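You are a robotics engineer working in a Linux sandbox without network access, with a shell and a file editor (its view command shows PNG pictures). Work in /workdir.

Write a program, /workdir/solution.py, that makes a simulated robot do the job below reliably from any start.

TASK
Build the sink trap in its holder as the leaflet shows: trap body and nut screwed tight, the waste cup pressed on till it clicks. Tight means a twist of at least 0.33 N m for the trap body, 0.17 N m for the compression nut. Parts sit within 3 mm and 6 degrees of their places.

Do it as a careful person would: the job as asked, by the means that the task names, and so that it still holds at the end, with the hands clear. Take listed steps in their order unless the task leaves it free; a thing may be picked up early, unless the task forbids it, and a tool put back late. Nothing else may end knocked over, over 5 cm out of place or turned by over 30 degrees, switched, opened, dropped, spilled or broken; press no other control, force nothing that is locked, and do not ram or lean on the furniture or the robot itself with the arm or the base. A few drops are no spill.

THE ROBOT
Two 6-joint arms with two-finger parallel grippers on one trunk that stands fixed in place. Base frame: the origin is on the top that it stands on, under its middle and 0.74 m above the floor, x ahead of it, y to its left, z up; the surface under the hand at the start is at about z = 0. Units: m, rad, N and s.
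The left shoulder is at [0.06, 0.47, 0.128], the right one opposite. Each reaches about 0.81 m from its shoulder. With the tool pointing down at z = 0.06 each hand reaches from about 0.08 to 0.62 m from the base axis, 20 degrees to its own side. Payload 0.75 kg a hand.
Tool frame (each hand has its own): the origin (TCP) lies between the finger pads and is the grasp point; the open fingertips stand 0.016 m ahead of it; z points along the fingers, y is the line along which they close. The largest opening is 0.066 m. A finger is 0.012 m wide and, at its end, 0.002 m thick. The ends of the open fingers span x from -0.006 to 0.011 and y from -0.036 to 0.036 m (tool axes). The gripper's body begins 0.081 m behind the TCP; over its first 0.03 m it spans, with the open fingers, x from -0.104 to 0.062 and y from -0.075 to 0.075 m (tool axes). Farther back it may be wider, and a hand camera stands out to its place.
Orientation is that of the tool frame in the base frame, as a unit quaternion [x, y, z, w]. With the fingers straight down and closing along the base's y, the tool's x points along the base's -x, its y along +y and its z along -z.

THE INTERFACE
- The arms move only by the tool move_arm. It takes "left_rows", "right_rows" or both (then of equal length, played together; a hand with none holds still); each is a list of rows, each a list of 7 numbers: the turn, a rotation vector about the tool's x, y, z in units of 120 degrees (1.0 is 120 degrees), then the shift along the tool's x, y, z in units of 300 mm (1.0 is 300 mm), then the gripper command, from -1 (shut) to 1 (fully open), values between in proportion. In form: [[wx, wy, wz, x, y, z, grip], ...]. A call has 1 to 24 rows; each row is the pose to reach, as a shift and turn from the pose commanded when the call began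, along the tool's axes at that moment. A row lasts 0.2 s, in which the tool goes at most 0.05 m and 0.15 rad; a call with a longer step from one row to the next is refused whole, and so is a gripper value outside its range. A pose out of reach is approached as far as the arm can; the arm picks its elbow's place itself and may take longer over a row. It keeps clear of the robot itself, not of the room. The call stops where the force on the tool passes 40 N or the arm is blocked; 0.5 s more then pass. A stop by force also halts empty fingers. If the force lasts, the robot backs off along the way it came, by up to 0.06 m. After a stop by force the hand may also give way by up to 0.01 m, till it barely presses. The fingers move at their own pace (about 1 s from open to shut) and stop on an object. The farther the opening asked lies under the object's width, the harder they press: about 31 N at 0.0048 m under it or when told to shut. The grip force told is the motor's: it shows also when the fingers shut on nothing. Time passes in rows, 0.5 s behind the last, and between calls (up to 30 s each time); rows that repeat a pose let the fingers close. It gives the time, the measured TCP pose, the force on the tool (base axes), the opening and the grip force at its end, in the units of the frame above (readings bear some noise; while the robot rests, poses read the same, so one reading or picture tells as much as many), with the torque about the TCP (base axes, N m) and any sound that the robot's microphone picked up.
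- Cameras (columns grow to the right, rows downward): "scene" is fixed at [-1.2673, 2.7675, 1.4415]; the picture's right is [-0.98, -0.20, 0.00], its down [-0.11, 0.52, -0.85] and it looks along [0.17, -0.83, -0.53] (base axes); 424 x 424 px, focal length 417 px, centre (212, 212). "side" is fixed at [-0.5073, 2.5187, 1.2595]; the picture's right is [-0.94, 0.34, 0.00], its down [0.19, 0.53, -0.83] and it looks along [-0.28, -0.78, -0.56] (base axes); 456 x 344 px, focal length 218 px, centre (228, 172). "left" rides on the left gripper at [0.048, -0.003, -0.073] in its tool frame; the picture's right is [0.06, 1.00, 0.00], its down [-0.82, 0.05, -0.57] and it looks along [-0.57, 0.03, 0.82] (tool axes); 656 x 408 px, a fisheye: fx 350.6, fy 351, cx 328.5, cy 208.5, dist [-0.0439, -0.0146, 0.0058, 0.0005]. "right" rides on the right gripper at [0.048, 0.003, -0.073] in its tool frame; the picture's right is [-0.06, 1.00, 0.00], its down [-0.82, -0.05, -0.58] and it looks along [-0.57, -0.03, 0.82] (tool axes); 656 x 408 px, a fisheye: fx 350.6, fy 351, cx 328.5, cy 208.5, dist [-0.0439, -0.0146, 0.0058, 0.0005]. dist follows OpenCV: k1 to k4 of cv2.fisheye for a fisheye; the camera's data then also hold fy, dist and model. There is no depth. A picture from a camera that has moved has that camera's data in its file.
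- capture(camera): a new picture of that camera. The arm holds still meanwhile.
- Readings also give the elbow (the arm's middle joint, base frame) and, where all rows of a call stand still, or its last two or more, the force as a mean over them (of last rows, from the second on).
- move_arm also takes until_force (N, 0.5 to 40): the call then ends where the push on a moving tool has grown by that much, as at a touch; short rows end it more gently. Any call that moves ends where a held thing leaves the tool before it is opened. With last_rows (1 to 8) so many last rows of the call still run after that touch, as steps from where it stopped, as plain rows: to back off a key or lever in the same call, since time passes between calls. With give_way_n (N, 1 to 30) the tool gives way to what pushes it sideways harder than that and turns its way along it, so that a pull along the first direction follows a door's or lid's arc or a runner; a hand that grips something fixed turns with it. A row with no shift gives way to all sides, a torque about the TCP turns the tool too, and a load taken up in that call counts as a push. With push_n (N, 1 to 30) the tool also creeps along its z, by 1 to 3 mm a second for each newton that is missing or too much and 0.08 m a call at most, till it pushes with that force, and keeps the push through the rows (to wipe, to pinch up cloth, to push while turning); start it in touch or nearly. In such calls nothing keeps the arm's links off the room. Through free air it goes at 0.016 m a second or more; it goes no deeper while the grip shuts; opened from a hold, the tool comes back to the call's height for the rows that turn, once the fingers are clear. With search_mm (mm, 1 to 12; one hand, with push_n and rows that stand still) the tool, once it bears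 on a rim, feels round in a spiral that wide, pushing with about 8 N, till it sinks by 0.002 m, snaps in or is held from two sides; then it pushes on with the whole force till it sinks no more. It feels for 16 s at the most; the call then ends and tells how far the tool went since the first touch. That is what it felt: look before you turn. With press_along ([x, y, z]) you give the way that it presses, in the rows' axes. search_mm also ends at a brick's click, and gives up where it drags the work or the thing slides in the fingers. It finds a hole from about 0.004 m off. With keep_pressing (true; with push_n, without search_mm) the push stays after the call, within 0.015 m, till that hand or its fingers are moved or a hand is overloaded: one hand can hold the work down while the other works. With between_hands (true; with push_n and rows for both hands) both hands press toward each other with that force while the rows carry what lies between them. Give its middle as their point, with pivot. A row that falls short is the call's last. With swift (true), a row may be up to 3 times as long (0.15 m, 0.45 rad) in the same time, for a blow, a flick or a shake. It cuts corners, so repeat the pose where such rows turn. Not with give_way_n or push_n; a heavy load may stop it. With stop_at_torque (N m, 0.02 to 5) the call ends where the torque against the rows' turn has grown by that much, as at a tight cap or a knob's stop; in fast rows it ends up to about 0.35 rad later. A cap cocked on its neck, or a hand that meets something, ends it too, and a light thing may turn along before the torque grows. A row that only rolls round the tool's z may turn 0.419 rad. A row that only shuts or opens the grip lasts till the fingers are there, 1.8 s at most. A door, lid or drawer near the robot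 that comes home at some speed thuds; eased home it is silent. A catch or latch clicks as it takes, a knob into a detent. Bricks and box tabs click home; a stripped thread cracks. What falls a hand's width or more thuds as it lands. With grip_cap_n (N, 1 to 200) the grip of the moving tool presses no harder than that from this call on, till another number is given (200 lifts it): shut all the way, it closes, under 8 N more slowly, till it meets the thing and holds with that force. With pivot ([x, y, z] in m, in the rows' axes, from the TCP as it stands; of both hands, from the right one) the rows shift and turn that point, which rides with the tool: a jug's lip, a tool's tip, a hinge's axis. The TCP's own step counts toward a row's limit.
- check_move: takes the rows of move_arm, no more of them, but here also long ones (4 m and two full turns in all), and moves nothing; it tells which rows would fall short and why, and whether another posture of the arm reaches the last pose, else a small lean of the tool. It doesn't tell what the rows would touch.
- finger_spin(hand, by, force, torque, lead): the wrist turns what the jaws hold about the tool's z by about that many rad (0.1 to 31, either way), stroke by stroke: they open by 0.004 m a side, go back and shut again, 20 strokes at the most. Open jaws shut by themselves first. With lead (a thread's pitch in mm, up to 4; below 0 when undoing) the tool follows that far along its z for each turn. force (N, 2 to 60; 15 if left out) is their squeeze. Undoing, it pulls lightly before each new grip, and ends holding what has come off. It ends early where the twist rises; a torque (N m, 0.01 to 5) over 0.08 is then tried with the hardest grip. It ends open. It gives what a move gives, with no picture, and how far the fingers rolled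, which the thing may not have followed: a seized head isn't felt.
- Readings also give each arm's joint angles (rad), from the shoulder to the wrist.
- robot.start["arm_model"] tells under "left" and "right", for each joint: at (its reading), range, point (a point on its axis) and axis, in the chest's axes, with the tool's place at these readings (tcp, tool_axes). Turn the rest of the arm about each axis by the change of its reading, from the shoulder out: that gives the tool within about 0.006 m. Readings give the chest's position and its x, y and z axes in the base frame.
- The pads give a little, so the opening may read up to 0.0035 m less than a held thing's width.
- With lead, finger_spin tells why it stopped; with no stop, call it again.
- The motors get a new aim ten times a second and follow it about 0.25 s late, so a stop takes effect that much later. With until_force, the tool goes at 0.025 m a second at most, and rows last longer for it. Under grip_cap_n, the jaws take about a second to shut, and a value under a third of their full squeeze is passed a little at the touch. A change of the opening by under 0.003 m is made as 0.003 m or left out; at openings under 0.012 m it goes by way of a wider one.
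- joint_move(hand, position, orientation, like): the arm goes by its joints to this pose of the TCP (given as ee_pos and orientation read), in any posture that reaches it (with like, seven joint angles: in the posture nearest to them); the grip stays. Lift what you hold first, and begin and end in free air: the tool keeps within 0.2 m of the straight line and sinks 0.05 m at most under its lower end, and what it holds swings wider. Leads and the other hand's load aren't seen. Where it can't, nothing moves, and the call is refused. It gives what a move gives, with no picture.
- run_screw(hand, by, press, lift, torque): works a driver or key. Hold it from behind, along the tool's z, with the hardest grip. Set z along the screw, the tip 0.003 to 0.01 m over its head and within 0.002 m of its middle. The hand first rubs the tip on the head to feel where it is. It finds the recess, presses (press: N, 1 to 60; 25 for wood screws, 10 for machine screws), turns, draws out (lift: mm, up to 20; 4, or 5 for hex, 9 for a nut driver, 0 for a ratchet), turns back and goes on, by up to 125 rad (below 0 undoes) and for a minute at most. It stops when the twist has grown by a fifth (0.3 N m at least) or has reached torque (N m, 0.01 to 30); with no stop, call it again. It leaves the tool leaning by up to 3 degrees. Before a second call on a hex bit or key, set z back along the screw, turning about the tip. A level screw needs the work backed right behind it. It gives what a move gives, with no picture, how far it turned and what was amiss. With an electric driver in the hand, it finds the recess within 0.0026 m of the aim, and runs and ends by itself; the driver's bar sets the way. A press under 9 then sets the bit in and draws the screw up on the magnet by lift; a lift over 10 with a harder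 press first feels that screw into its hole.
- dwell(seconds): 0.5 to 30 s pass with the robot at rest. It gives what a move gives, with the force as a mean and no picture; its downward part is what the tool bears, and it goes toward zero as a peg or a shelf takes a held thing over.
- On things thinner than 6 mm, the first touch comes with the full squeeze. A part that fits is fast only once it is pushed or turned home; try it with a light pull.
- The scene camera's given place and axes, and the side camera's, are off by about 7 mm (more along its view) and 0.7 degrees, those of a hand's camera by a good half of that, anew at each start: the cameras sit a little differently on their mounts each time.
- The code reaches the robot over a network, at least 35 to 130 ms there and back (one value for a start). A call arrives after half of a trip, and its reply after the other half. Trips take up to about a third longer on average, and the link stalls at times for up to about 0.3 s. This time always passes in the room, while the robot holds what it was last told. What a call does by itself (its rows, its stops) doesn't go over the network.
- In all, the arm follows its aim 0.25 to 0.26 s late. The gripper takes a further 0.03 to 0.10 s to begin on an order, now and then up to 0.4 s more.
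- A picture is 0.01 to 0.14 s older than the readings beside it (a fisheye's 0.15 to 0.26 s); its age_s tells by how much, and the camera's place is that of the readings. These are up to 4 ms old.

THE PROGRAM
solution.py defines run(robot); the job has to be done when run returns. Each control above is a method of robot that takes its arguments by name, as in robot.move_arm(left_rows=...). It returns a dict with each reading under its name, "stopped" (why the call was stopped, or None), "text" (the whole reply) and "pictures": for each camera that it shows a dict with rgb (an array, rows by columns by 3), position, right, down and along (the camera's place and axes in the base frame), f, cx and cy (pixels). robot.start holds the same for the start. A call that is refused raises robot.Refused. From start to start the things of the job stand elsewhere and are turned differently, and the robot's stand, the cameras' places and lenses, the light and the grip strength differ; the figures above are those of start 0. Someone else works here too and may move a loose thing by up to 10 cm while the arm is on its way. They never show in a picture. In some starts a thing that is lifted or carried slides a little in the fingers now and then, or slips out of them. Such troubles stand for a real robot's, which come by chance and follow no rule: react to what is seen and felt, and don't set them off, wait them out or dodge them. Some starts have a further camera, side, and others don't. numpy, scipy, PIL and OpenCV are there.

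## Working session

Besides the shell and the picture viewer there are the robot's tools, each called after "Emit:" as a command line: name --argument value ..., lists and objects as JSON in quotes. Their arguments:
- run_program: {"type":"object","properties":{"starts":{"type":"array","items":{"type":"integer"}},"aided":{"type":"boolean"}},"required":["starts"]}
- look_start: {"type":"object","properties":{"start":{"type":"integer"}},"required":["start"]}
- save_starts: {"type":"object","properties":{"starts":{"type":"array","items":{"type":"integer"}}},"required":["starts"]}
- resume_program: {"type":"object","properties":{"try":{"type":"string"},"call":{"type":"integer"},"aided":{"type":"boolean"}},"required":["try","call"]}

Start 0 reads:
clock: 0.0
left_ee_pos: [0.3627, 0.2065, 0.2214]
left_orientation: [0.001, 1.0, 0.005, -0.004]
left_wrist_force: [-0.1, -0.1, -0.6]
left_wrist_torque: [0.03, -0.01, -0.02]
left_finger_gap: 0.0659
left_grasp_force: 0.1
left_joint angles: [0.717, 0.152, 0.0, 1.398, -0.002, 1.604, 0.714]
left_elbow: [0.139, 0.401, 0.416]
right_ee_pos: [0.3451, -0.0726, 0.22]
right_orientation: [-0.003, 1.0, -0.007, -0.005]
right_wrist_force: [0.9, -0.3, -0.1]
right_wrist_torque: [-0.02, 0.02, 0.0]
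right_finger_gap: 0.0659
right_grasp_force: 0.1
right_joint angles: [0.948, 0.51, 0.0, 0.864, 0.0, 1.785, 0.942]
right_elbow: [0.1759, -0.3088, 0.3609]
chest position: [-0.0, -0.0001, 0.1281]
chest axes: [[1.0, 0.0004, 0.0], [-0.0004, 1.0, 0.0], [0.0, 0.0, 1.0]]
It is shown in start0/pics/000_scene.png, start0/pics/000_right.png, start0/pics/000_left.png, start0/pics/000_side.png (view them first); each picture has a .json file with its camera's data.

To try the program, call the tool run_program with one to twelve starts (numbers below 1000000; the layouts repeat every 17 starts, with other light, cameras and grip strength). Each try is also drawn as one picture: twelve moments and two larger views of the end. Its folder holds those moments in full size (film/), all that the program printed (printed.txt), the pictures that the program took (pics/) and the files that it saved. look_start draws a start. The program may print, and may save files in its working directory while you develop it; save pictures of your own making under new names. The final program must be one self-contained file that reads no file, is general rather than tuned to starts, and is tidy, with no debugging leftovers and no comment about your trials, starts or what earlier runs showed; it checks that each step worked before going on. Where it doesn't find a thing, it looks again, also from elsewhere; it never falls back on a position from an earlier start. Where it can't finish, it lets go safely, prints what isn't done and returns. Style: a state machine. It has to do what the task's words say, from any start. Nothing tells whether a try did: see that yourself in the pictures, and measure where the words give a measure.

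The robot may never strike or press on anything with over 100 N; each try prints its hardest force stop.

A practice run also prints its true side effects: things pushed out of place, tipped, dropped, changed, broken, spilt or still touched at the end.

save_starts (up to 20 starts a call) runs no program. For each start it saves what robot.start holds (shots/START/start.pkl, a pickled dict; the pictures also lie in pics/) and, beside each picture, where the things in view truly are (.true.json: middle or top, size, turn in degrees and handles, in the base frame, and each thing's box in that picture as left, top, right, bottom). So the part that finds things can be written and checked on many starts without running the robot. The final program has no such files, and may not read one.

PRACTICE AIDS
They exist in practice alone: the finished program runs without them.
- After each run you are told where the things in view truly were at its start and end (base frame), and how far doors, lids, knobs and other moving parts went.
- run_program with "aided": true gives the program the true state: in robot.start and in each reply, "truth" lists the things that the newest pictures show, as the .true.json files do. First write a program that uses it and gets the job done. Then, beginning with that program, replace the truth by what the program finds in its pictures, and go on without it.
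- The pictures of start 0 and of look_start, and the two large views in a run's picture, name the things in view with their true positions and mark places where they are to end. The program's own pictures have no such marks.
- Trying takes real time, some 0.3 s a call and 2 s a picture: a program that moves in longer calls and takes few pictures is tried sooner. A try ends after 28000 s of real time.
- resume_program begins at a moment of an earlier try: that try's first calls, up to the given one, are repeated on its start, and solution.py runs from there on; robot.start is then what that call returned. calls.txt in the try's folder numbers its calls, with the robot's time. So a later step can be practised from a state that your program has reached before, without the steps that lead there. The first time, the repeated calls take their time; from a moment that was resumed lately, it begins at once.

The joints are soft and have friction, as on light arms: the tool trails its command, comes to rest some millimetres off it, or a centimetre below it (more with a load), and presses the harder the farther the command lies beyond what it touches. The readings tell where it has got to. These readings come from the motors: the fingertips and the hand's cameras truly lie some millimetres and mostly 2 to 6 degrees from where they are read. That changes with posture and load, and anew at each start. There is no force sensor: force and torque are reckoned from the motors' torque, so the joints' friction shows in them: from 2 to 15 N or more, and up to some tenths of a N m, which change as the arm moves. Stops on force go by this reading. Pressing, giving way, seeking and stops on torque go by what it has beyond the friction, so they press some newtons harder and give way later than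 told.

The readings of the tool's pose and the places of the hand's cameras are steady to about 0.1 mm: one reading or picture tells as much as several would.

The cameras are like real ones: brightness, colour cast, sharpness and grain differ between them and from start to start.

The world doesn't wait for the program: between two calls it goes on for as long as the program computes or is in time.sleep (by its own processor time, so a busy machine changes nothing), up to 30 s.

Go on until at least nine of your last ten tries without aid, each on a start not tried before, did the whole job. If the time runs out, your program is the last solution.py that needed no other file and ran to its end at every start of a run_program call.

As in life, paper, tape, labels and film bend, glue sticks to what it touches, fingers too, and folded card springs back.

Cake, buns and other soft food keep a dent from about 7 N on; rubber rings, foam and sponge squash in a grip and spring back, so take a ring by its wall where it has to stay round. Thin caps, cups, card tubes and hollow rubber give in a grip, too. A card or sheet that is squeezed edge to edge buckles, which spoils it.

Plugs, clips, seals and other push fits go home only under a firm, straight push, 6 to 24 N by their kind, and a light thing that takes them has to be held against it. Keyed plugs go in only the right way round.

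```bash
cd /workdir; ls -laR . | head -50; for f in start0/pics/*.json; do echo $f; cat $f; echo; done; nproc; free -g; python3 -c "import cv2, scipy, numpy; print(cv2.__version__, scipy.__version__, numpy.__version__)"
```

```text
.:
total 16
drwxr-xr-x  4 agent agent 4096 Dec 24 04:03 .
drwxr-xr-x 22 root  root  4096 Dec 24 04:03 ..
drwxr-xr-x  2 agent agent 4096 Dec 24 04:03 pics
drwxr-xr-x  3 agent agent 4096 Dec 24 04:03 start0

./pics:
total 8
drwxr-xr-x 2 agent agent 4096 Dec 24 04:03 .
drwxr-xr-x 4 agent agent 4096 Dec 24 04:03 ..

./start0:
total 12
drwxr-xr-x 3 agent agent 4096 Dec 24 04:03 .
drwxr-xr-x 4 agent agent 4096 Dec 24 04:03 ..
drwxr-xr-x 2 agent agent 4096 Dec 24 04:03 pics

./start0/pics:
total 1372
drwxr-xr-x 2 agent agent   4096 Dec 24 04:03 .
drwxr-xr-x 3 agent agent   4096 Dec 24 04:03 ..
-rw-r--r-- 1 agent agent    275 Jan  1  1970 000_left.json
-rw-r--r-- 1 agent agent 397631 Jan  1  1970 000_left.png
-rw-r--r-- 1 agent agent    278 Jan  1  1970 000_right.json
-rw-r--r-- 1 agent agent 387216 Jan  1  1970 000_right.png
-rw-r--r-- 1 agent agent    200 Jan  1  1970 000_scene.json
-rw-r--r-- 1 agent agent 299645 Jan  1  1970 000_scene.png
-rw-r--r-- 1 agent agent    199 Jan  1  1970 000_side.json
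-rw-r--r-- 1 agent agent 285274 Jan  1  1970 000_side.png
start0/pics/000_left.json
{"position": [0.3151, 0.2027, 0.2951], "right": [-0.0567, 0.9984, 0.0097], "down": [0.8216, 0.0412, 0.5686], "along": [0.5673, 0.0401, -0.8225], "f": 350.6, "cx": 328.5, "cy": 208.5, "fy": 351.0, "dist": [-0.0439, -0.0146, 0.0058, 0.0005], "model": "fisheye", "age_s": 0.239}
start0/pics/000_right.json
{"position": [0.2981, -0.0693, 0.2929], "right": [0.0555, 0.9983, -0.0161], "down": [0.8221, -0.0365, 0.5681], "along": [0.5666, -0.0448, -0.8228], "f": 350.6, "cx": 328.5, "cy": 208.5, "fy": 351.0, "dist": [-0.0439, -0.0146, 0.0058, 0.0005], "model": "fisheye", "age_s": 0.196}
start0/pics/000_scene.json
{"position": [-1.2673, 2.7675, 1.4415], "right": [-0.9796, -0.2008, 0.0], "down": [-0.1063, 0.5185, -0.8484], "along": [0.1704, -0.8311, -0.5293], "f": 416.6, "cx": 212.0, "cy": 212.0, "age_s": 0.046}
start0/pics/000_side.json
{"position": [-0.5073, 2.5187, 1.2595], "right": [-0.9405, 0.3399, 0.0], "down": [0.1915, 0.5298, -0.8263], "along": [-0.2809, -0.7771, -0.5633], "f": 218.0, "cx": 228.0, "cy": 172.0, "age_s": 0.021}
2
               total        used        free      shared  buff/cache   available
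Mem:               3           0           3           0           0           3
Swap:              0           0           0
4.12.0 1.16.1 2.3.5
```

View /workdir/start0/pics/000_scene.png

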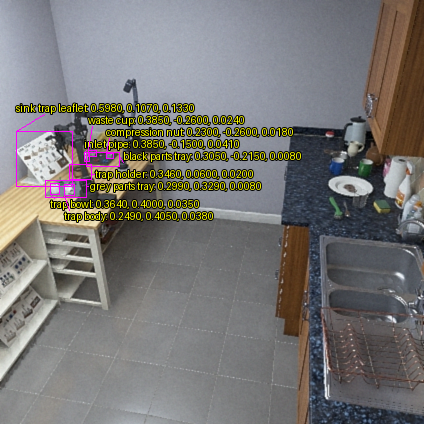

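View /workdir/start0/pics/000_right.png

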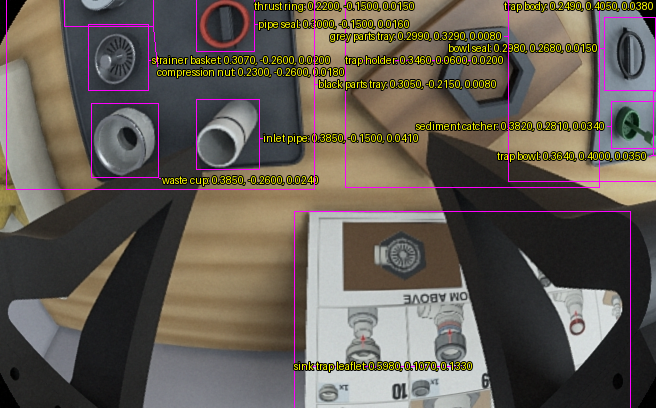

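View /workdir/start0/pics/000_left.png

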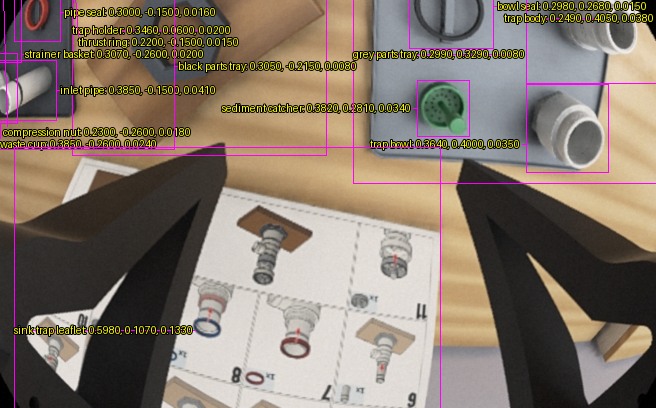

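View /workdir/start0/pics/000_side.png

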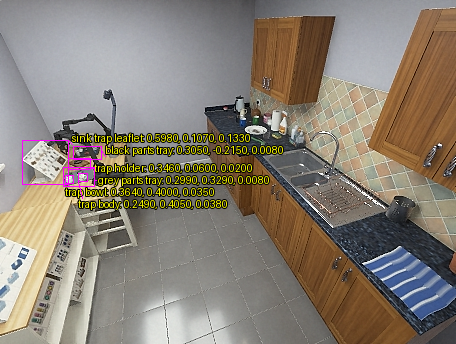

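Emit:
save_starts --starts '[0,1,2,3,4,5,6,7,8,9,10,11,12,13,14,15,16]'

```text
shots/0: start.pkl, pics/000_scene.true.json, pics/000_right.true.json, pics/000_left.true.json, pics/000_side.true.json
shots/1: start.pkl, pics/000_scene.true.json, pics/000_right.true.json, pics/000_left.true.json, pics/000_side.true.json
shots/2: start.pkl, pics/000_scene.true.json, pics/000_right.true.json, pics/000_left.true.json, pics/000_side.true.json
shots/3: start.pkl, pics/000_scene.true.json, pics/000_right.true.json, pics/000_left.true.json, pics/000_side.true.json
shots/4: start.pkl, pics/000_scene.true.json, pics/000_right.true.json, pics/000_left.true.json, pics/000_side.true.json
shots/5: start.pkl, pics/000_scene.true.json, pics/000_right.true.json, pics/000_left.true.json, pics/000_side.true.json
shots/6: start.pkl, pics/000_scene.true.json, pics/000_right.true.json, pics/000_left.true.json, pics/000_side.true.json
shots/7: start.pkl, pics/000_scene.true.json, pics/000_right.true.json, pics/000_left.true.json, pics/000_side.true.json
shots/8: start.pkl, pics/000_scene.true.json, pics/000_right.true.json, pics/000_left.true.json, pics/000_side.true.json
shots/9: start.pkl, pics/000_scene.true.json, pics/000_right.true.json, pics/000_left.true.json, pics/000_side.true.json
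shots/10: start.pkl, pics/000_scene.true.json, pics/000_right.true.json, pics/000_left.true.json, pics/000_side.true.json
shots/11: start.pkl, pics/000_scene.true.json, pics/000_right.true.json, pics/000_left.true.json, pics/000_side.true.json
shots/12: start.pkl, pics/000_scene.true.json, pics/000_right.true.json, pics/000_left.true.json, pics/000_side.true.json
shots/13: start.pkl, pics/000_scene.true.json, pics/000_right.true.json, pics/000_left.true.json, pics/000_side.true.json
shots/14: start.pkl, pics/000_scene.true.json, pics/000_right.true.json, pics/000_left.true.json, pics/000_side.true.json
shots/15: start.pkl, pics/000_scene.true.json, pics/000_right.true.json, pics/000_left.true.json, pics/000_side.true.json
shots/16: start.pkl, pics/000_scene.true.json, pics/000_right.true.json, pics/000_left.true.json, pics/000_side.true.json
```

```bash
cd /workdir; ls shots/0 shots/0/pics; for c in scene right left; do echo $c; cat shots/0/pics/000_$c.true.json; echo; done; python3 -c "
import pickle
d=pickle.load(open('shots/0/start.pkl','rb'))
for k,v in d.items():
    if k=='pictures':
        for c,p in v.items(): print(c,{a:(b if a!='rgb' else b.shape) for a,b in p.items()})
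    else: print(k,':',v)
"
```

```text
shots/0:
pics
start.pkl

shots/0/pics:
000_left.json
000_left.png
000_left.true.json
000_right.json
000_right.png
000_right.true.json
000_scene.json
000_scene.png
000_scene.true.json
000_side.json
000_side.png
000_side.true.json
scene
{"time_s": 0.0, "things": [{"name": "trap holder", "centre": [0.346, 0.06, 0.02], "size": [0.2, 0.12, 0.039], "yaw": 132.0, "tilt": 0, "foot_top_z": [0.0, 0.039], "box": [69, 164, 91, 179]}, {"name": "trap bowl", "centre": [0.364, 0.4, 0.035], "size": [0.058, 0.058, 0.062], "yaw": -81.0, "tilt": 0, "foot_top_z": [0.004, 0.066], "box": [50, 183, 59, 194]}, {"name": "sediment catcher", "centre": [0.382, 0.281, 0.034], "size": [0.039, 0.039, 0.059], "yaw": -81.0, "tilt": 0, "foot_top_z": [0.004, 0.063]}, {"name": "bowl seal", "centre": [0.298, 0.268, 0.015], "size": [0.057, 0.057, 0.005], "yaw": -81.0, "tilt": 0, "foot_top_z": [0.012, 0.017]}, {"name": "inlet pipe", "centre": [0.385, -0.15, 0.041], "size": [0.032, 0.032, 0.073], "yaw": -90.0, "tilt": 0, "foot_top_z": [0.004, 0.077], "box": [84, 152, 89, 161]}, {"name": "pipe seal", "centre": [0.3, -0.15, 0.016], "size": [0.041, 0.041, 0.008], "yaw": -90.0, "tilt": 0, "foot_top_z": [0.012, 0.02]}, {"name": "thrust ring", "centre": [0.22, -0.15, 0.015], "size": [0.041, 0.041, 0.005], "yaw": -90.0, "tilt": 0, "foot_top_z": [0.012, 0.017]}, {"name": "strainer basket", "centre": [0.307, -0.26, 0.02], "size": [0.048, 0.048, 0.031], "yaw": -90.0, "tilt": 0, "foot_top_z": [0.004, 0.035]}, {"name": "trap body", "centre": [0.249, 0.405, 0.038], "size": [0.078, 0.058, 0.068], "yaw": 146.0, "tilt": 0, "foot_top_z": [0.004, 0.072], "box": [64, 184, 74, 195]}, {"name": "compression nut", "centre": [0.23, -0.26, 0.018], "size": [0.052, 0.052, 0.028], "yaw": -90.0, "tilt":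 0, "foot_top_z": [0.004, 0.032], "box": [106, 153, 113, 158]}, {"name": "waste cup", "centre": [0.385, -0.26, 0.024], "size": [0.059, 0.059, 0.039], "yaw": -90.0, "tilt": 0, "foot_top_z": [0.004, 0.043], "box": [88, 150, 96, 156]}, {"name": "grey parts tray", "centre": [0.299, 0.329, 0.008], "size": [0.24, 0.26, 0.015], "yaw": -81.0, "tilt": 0, "foot_top_z": [0.0, 0.015], "box": [45, 180, 86, 197]}, {"name": "black parts tray", "centre": [0.305, -0.215, 0.008], "size": [0.24, 0.26, 0.015], "yaw": -90.0, "tilt": 0, "foot_top_z": [0.0, 0.015], "box": [86, 152, 119, 166]}, {"name": "sink trap leaflet", "centre": [0.598, 0.107, 0.133], "size": [0.42, 0.193, 0.265], "yaw": -94.0, "tilt": 0, "foot_top_z": [0.0, 0.265], "box": [16, 131, 72, 186]}]}
right
{"time_s": 0.0, "things": [{"name": "trap holder", "centre": [0.346, 0.06, 0.02], "size": [0.2, 0.12, 0.039], "yaw": 132.0, "tilt": 0, "foot_top_z": [0.0, 0.039], "box": [345, -71, 599, 187]}, {"name": "trap bowl", "centre": [0.364, 0.4, 0.035], "size": [0.058, 0.058, 0.062], "yaw": -81.0, "tilt": 0, "foot_top_z": [0.004, 0.066], "box": [653, 91, 697, 155]}, {"name": "sediment catcher", "centre": [0.382, 0.281, 0.034], "size": [0.039, 0.039, 0.059], "yaw": -81.0, "tilt": 0, "foot_top_z": [0.004, 0.063], "box": [611, 101, 658, 148]}, {"name": "bowl seal", "centre": [0.298, 0.268, 0.015], "size": [0.057, 0.057, 0.005], "yaw": -81.0, "tilt": 0, "foot_top_z": [0.012, 0.017], "box": [604, 17, 655, 90]}, {"name": "inlet pipe", "centre": [0.385, -0.15, 0.041], "size": [0.032, 0.032, 0.073], "yaw": -90.0, "tilt": 0, "foot_top_z": [0.004, 0.077], "box": [196, 99, 259, 169]}, {"name": "pipe seal", "centre": [0.3, -0.15, 0.016], "size": [0.041, 0.041, 0.008], "yaw": -90.0, "tilt": 0, "foot_top_z": [0.012, 0.02], "box": [196, -4, 254, 51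]}, {"name": "thrust ring", "centre": [0.22, -0.15, 0.015], "size": [0.041, 0.041, 0.005], "yaw": -90.0, "tilt": 0, "foot_top_z": [0.012, 0.017], "box": [187, -88, 250, -35]}, {"name": "strainer basket", "centre": [0.307, -0.26, 0.02], "size": [0.048, 0.048, 0.031], "yaw": -90.0, "tilt": 0, "foot_top_z": [0.004, 0.035], "box": [88, 24, 148, 90]}, {"name": "trap body", "centre": [0.249, 0.405, 0.038], "size": [0.078, 0.058, 0.068], "yaw": 146.0, "tilt": 0, "foot_top_z": [0.004, 0.072], "box": [659, 25, 681, 70]}, {"name": "compression nut", "centre": [0.23, -0.26, 0.018], "size": [0.052, 0.052, 0.028], "yaw": -90.0, "tilt": 0, "foot_top_z": [0.004, 0.032], "box": [64, -61, 153, 26]}, {"name": "waste cup", "centre": [0.385, -0.26, 0.024], "size": [0.059, 0.059, 0.039], "yaw": -90.0, "tilt": 0, "foot_top_z": [0.004, 0.043], "box": [91, 103, 158, 177]}, {"name": "grey parts tray", "centre": [0.299, 0.329, 0.008], "size": [0.24, 0.26, 0.015], "yaw": -81.0, "tilt": 0, "foot_top_z": [0.0, 0.015], "box": [508, -104, 699, 181]}, {"name": "black parts tray", "centre": [0.305, -0.215, 0.008], "size": [0.24, 0.26, 0.015], "yaw": -90.0, "tilt": 0, "foot_top_z": [0.0, 0.015], "box": [6, -115, 314, 189]}, {"name": "sink trap leaflet", "centre": [0.598, 0.107, 0.133], "size": [0.42, 0.193, 0.265], "yaw": -94.0, "tilt": 0, "foot_top_z": [0.0, 0.265], "box": [294, 211, 630, 517]}]}
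left
{"time_s": 0.0, "things": [{"name": "trap holder", "centre": [0.346, 0.06, 0.02], "size": [0.2, 0.12, 0.039], "yaw": 132.0, "tilt": 0, "foot_top_z": [0.0, 0.039], "box": [72, -98, 326, 155]}, {"name": "trap bowl", "centre": [0.364, 0.4, 0.035], "size": [0.058, 0.058, 0.062], "yaw": -81.0, "tilt": 0, "foot_top_z": [0.004, 0.066], "box": [526, 84, 608, 172]}, {"name": "sediment catcher", "centre": [0.382, 0.281, 0.034], "size": [0.039, 0.039, 0.059], "yaw": -81.0, "tilt": 0, "foot_top_z": [0.004, 0.063], "box": [417, 80, 469, 136]}, {"name": "bowl seal", "centre": [0.298, 0.268, 0.015], "size": [0.057, 0.057, 0.005], "yaw": -81.0, "tilt": 0, "foot_top_z": [0.012, 0.017], "box": [409, -32, 493, 48]}, {"name": "inlet pipe", "centre": [0.385, -0.15, 0.041], "size": [0.032, 0.032, 0.073], "yaw": -90.0, "tilt": 0, "foot_top_z": [0.004, 0.077], "box": [-7, 60, 56, 120]}, {"name": "pipe seal", "centre": [0.3, -0.15, 0.016], "size": [0.041, 0.041, 0.008], "yaw": -90.0, "tilt": 0, "foot_top_z": [0.012, 0.02], "box": [14, -18, 60, 41]}, {"name": "thrust ring", "centre": [0.22, -0.15, 0.015], "size": [0.041, 0.041, 0.005], "yaw": -90.0, "tilt": 0, "foot_top_z": [0.012, 0.017], "box": [13, -85, 74, -17]}, {"name": "strainer basket", "centre": [0.307, -0.26, 0.02], "size": [0.048, 0.048, 0.031], "yaw": -90.0, "tilt": 0, "foot_top_z": [0.004, 0.035], "box": [-22, -2, 21, 62]}, {"name": "trap body", "centre": [0.249, 0.405, 0.038], "size": [0.078, 0.058, 0.068], "yaw": 146.0, "tilt": 0, "foot_top_z": [0.004, 0.072], "box": [526, -61, 664, 83]}, {"name": "compression nut", "centre": [0.23, -0.26, 0.018], "size": [0.052, 0.052, 0.028], "yaw": -90.0, "tilt": 0, "foot_top_z": [0.004, 0.032], "box": [3, -21, 11, -6]}, {"name": "waste cup", "centre": [0.385, -0.26, 0.024], "size": [0.059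, 0.059, 0.039], "yaw": -90.0, "tilt": 0, "foot_top_z": [0.004, 0.043], "box": [-32, 53, 17, 123]}, {"name": "grey parts tray", "centre": [0.299, 0.329, 0.008], "size": [0.24, 0.26, 0.015], "yaw": -81.0, "tilt": 0, "foot_top_z": [0.0, 0.015], "box": [353, -135, 677, 183]}, {"name": "black parts tray", "centre": [0.305, -0.215, 0.008], "size": [0.24, 0.26, 0.015], "yaw": -90.0, "tilt": 0, "foot_top_z": [0.0, 0.015], "box": [-39, -140, 174, 149]}, {"name": "sink trap leaflet", "centre": [0.598, 0.107, 0.133], "size": [0.42, 0.193, 0.265], "yaw": -94.0, "tilt": 0, "foot_top_z": [0.0, 0.265], "box": [14, 147, 440, 511]}]}
stopped : None
text : clock: 0.0
left_ee_pos: [0.3627, 0.2065, 0.2214]
left_orientation: [0.001, 1.0, 0.005, -0.004]
left_wrist_force: [-0.1, -0.1, -0.6]
left_wrist_torque: [0.03, -0.01, -0.02]
left_finger_gap: 0.0659
left_grasp_force: 0.1
left_joint angles: [0.717, 0.152, 0.0, 1.398, -0.002, 1.604, 0.714]
left_elbow: [0.139, 0.401, 0.416]
right_ee_pos: [0.3451, -0.0726, 0.22]
right_orientation: [-0.003, 1.0, -0.007, -0.005]
right_wrist_force: [0.9, -0.3, -0.1]
right_wrist_torque: [-0.02, 0.02, 0.0]
right_finger_gap: 0.0659
right_grasp_force: 0.1
right_joint angles: [0.948, 0.51, 0.0, 0.864, 0.0, 1.785, 0.942]
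right_elbow: [0.1759, -0.3088, 0.3609]
chest position: [-0.0, -0.0001, 0.1281]
chest axes: [[1.0, 0.0004, 0.0], [-0.0004, 1.0, 0.0], [0.0, 0.0, 1.0]]
clock : 0.0
left_ee_pos : [0.3627, 0.2065, 0.2214]
left_orientation : [0.001, 1.0, 0.005, -0.004]
left_wrist_force : [-0.1, -0.1, -0.6]
left_wrist_torque : [0.03, -0.01, -0.02]
left_finger_gap : 0.0659
left_grasp_force : 0.1
left_joint angles : [0.717, 0.152, 0.0, 1.398, -0.002, 1.604, 0.714]
left_elbow : [0.139, 0.401, 0.416]
right_ee_pos : [0.3451, -0.0726, 0.22]
right_orientation : [-0.003, 1.0, -0.007, -0.005]
right_wrist_force : [0.9, -0.3, -0.1]
right_wrist_torque : [-0.02, 0.02, 0.0]
right_finger_gap : 0.0659
right_grasp_force : 0.1
right_joint angles : [0.948, 0.51, 0.0, 0.864, 0.0, 1.785, 0.942]
right_elbow : [0.1759, -0.3088, 0.3609]
chest position : [-0.0, -0.0001, 0.1281]
chest axes : [[1.0, 0.0004, 0.0], [-0.0004, 1.0, 0.0], [0.0, 0.0, 1.0]]
scene {'position': array([-1.2673,  2.7675,  1.4415]), 'right': array([-0.9796, -0.2008,  0.    ]), 'down': array([-0.1063,  0.5185, -0.8484]), 'along': array([ 0.1704, -0.8311, -0.5293]), 'f': 416.6, 'cx': 212.0, 'cy': 212.0, 'age_s': 0.046, 'rgb': (424, 424, 3)}
right {'position': array([ 0.2981, -0.0693,  0.2929]), 'right': array([ 0.0555,  0.9983, -0.0161]), 'down': array([ 0.8221, -0.0365,  0.5681]), 'along': array([ 0.5666, -0.0448, -0.8228]), 'f': 350.6, 'cx': 328.5, 'cy': 208.5, 'fy': 351.0, 'dist': array([-0.0439, -0.0146,  0.0058,  0.0005]), 'model': 'fisheye', 'age_s': 0.196, 'rgb': (408, 656, 3)}
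left {'position': array([0.3151, 0.2027, 0.2951]), 'right': array([-0.0567,  0.9984,  0.0097]), 'down': array([0.8216, 0.0412, 0.5686]), 'along': array([ 0.5673,  0.0401, -0.8225]), 'f': 350.6, 'cx': 328.5, 'cy': 208.5, 'fy': 351.0, 'dist': array([-0.0439, -0.0146,  0.0058,  0.0005]), 'model': 'fisheye', 'age_s': 0.239, 'rgb': (408, 656, 3)}
side {'position': array([-0.5073,  2.5187,  1.2595]), 'right': array([-0.9405,  0.3399,  0.    ]), 'down': array([ 0.1915,  0.5298, -0.8263]), 'along': array([-0.2809, -0.7771, -0.5633]), 'f': 218.0, 'cx': 228.0, 'cy': 172.0, 'age_s': 0.021, 'rgb': (344, 456, 3)}
arm_model : {'left': {'at': [0.71716, 0.15254, 0.0, 1.39888, -0.00122, 1.60466, 0.71419], 'range': [[-3.05433, 3.05433], [-1.81514, 1.22173], [0.0, 0.0], [0.03491, 3.10669], [-3.05433, 3.05433], [-1.8326, 2.19911], [-3.05433, 3.05433]], 'point': [[0.06, 0.47, -0.048], [0.06, 0.47, 0.0], [0.06, 0.47, 0.0], [0.1387, 0.4014, 0.2875], [0.2894, 0.2699, 0.2914], [0.3648, 0.2042, 0.2934], [0.3637, 0.2053, 0.1886]], 'axis': [[0.0, 0.0, -1.0], [0.6572, 0.7537, 0.0], [0.0, 0.0, 0.0], [0.6572, 0.7537, 0.0], [-0.7535, 0.6571, -0.0195], [0.6572, 0.7537, 0.0013], [0.01, -0.0105, 0.9999]], 'slides': [False, False, False, False, False, False, False], 'tcp': [0.3628, 0.2063, 0.0936], 'tool_axes': [[-1.0, 0.002, 0.0092], [0.0021, 0.9999, 0.0104], [-0.0092, 0.0105, -0.9999]]}, 'right': {'at': [0.94841, 0.50929, 0.0, 0.86429, 0.00035, 1.78582, 0.94213], 'range': [[-3.05433, 3.05433], [-1.81514, 1.22173], [0.0, 0.0], [0.03491, 3.10669], [-3.05433, 3.05433], [-1.8326, 2.19911], [-3.05433, 3.05433]], 'point': [[0.06, -0.47, -0.048], [0.06, -0.47, 0.0], [0.06, -0.47, 0.0], [0.1756, -0.3089, 0.2329], [0.2899, -0.1496, 0.2721], [0.3471, -0.0699, 0.2917], [0.346, -0.0714, 0.187]], 'axis': [[0.0, 0.0,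 1.0], [-0.8125, 0.583, 0.0], [0.0, 0.0, 0.0], [-0.8125, 0.583, 0.0], [0.5717, 0.7967, 0.1959], [-0.8125, 0.583, 0.0004], [-0.0107, -0.0143, -0.9998]], 'slides': [False, False, False, False, False, False, False], 'tcp': [0.345, -0.0728, 0.092], 'tool_axes': [[-0.9999, -0.0055, 0.01], [-0.0056, 0.9999, -0.0143], [-0.0099, -0.0143, -0.9998]]}}
```

```bash
cd /workdir; cat > tr.py <<'E'
import json,glob,pickle
def truth(s):
    T={}
    for f in glob.glob(f'/workdir/shots/{s}/pics/*.true.json'):
        for t in json.load(open(f))['things']: T[t['name']]=t
    return T
if __name__=='__main__':
  for s in range(17):
    T=truth(s); d=pickle.load(open(f'shots/{s}/start.pkl','rb'))
    print('==',s,d['left_ee_pos'],d['right_ee_pos'],d['chest position'],d['arm_model']['left']['point'][1],list(d['pictures']), [ (round(p['f']),p['rgb'].shape[:2],p['position'].round(2).tolist()) for p in d['pictures'].values()])
    for n,t in sorted(T.items()): print('  ',n,t['centre'],t['size'],t['yaw'],t['tilt'],t['foot_top_z'], [k for k in t if k not in('name','centre','size','yaw','tilt','foot_top_z','box')])
E
python3 tr.py | head -120
```

```text
== 0 [0.3627, 0.2065, 0.2214] [0.3451, -0.0726, 0.22] [-0.0, -0.0001, 0.1281] [0.06, 0.47, 0.0] ['scene', 'right', 'left', 'side'] [(417, (424, 424), [-1.27, 2.77, 1.44]), (351, (408, 656), [0.3, -0.07, 0.29]), (351, (408, 656), [0.32, 0.2, 0.3]), (218, (344, 456), [-0.51, 2.52, 1.26])]
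   black parts tray [0.305, -0.215, 0.008] [0.24, 0.26, 0.015] -90.0 0 [0.0, 0.015] []
   bowl seal [0.298, 0.268, 0.015] [0.057, 0.057, 0.005] -81.0 0 [0.012, 0.017] []
   compression nut [0.23, -0.26, 0.018] [0.052, 0.052, 0.028] -90.0 0 [0.004, 0.032] []
   grey parts tray [0.299, 0.329, 0.008] [0.24, 0.26, 0.015] -81.0 0 [0.0, 0.015] []
   inlet pipe [0.385, -0.15, 0.041] [0.032, 0.032, 0.073] -90.0 0 [0.004, 0.077] []
   pipe seal [0.3, -0.15, 0.016] [0.041, 0.041, 0.008] -90.0 0 [0.012, 0.02] []
   sediment catcher [0.382, 0.281, 0.034] [0.039, 0.039, 0.059] -81.0 0 [0.004, 0.063] []
   sink trap leaflet [0.598, 0.107, 0.133] [0.42, 0.193, 0.265] -94.0 0 [0.0, 0.265] []
   strainer basket [0.307, -0.26, 0.02] [0.048, 0.048, 0.031] -90.0 0 [0.004, 0.035] []
   thrust ring [0.22, -0.15, 0.015] [0.041, 0.041, 0.005] -90.0 0 [0.012, 0.017] []
   trap body [0.249, 0.405, 0.038] [0.078, 0.058, 0.068] 146.0 0 [0.004, 0.072] []
   trap bowl [0.364, 0.4, 0.035] [0.058, 0.058, 0.062] -81.0 0 [0.004, 0.066] []
   trap holder [0.346, 0.06, 0.02] [0.2, 0.12, 0.039] 132.0 0 [0.0, 0.039] []
   waste cup [0.385, -0.26, 0.024] [0.059, 0.059, 0.039] -90.0 0 [0.004, 0.043] []
== 1 [0.3407, 0.0907, 0.2209] [0.3272, -0.2605, 0.2892] [0.0001, -0.0001, 0.128] [0.06, 0.47, 0.0] ['scene', 'right', 'left', 'side'] [(210, (424, 424), [-0.72, 2.24, 1.51]), (351, (408, 656), [0.28, -0.26, 0.36]), (351, (408, 656), [0.29, 0.09, 0.29]), (397, (344, 456), [-1.33, 2.15, 1.51])]
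   black parts tray [0.25, -0.329, 0.008] [0.24, 0.26, 0.015] -88.0 0 [0.0, 0.015] []
   bowl seal [0.255, 0.177, 0.015] [0.057, 0.057, 0.005] -89.0 0 [0.012, 0.017] []
   compression nut [0.163, -0.365, 0.018] [0.052, 0.052, 0.028] -77.0 0 [0.004, 0.032] []
   grey parts tray [0.263, 0.237, 0.008] [0.24, 0.26, 0.015] -89.0 0 [0.0, 0.015] []
   inlet pipe [0.328, -0.262, 0.041] [0.032, 0.032, 0.073] -88.0 0 [0.004, 0.077] []
   pipe seal [0.243, -0.264, 0.016] [0.041, 0.041, 0.008] -88.0 0 [0.012, 0.02] []
   sediment catcher [0.34, 0.179, 0.034] [0.039, 0.039, 0.059] -89.0 0 [0.004, 0.063] []
   sink trap leaflet [0.541, 0.075, 0.133] [0.42, 0.193, 0.265] -97.0 0 [0.0, 0.265] []
   strainer basket [0.254, -0.374, 0.02] [0.048, 0.048, 0.031] -88.0 0 [0.004, 0.035] []
   thrust ring [0.163, -0.267, 0.015] [0.041, 0.041, 0.005] -88.0 0 [0.012, 0.017] []
   trap body [0.205, 0.382, 0.034] [0.078, 0.058, 0.068] -59.0 0 [0.0, 0.068] []
   trap bowl [0.337, 0.299, 0.035] [0.058, 0.058, 0.062] -89.0 0 [0.004, 0.066] []
   trap holder [0.288, -0.024, 0.02] [0.2, 0.12, 0.039] -105.0 0 [0.0, 0.039] []
   waste cup [0.332, -0.372, 0.024] [0.059, 0.059, 0.039] -88.0 0 [0.004, 0.043] []Traceback (most recent call last):
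  File "/workdir/tr.py", line 11, in <module>
    for n,t in sorted(T.items()): print('  ',n,t['centre'],t['size'],t['yaw'],t['tilt'],t['foot_top_z'], [k for k in t if k not in('name','centre','size','yaw','tilt','foot_top_z','box')])
                                                           ~^^^^^^^^
KeyError: 'size'
```

```bash
cd /workdir; python3 -c "
import cv2,numpy as np
for k,ss in enumerate([range(0,6),range(6,12),range(12,17)]):
  rows=[]
  for s in ss:
    rows.append(np.hstack([cv2.imread(f'shots/{s}/pics/000_{c}.png')[::-1,::-1] for c in ('left','right')]))
  cv2.imwrite(f'/tmp/m{k}.png',cv2.resize(np.vstack(rows),None,fx=.75,fy=.75,interpolation=cv2.INTER_AREA))
"
```

```text
(no output)
```

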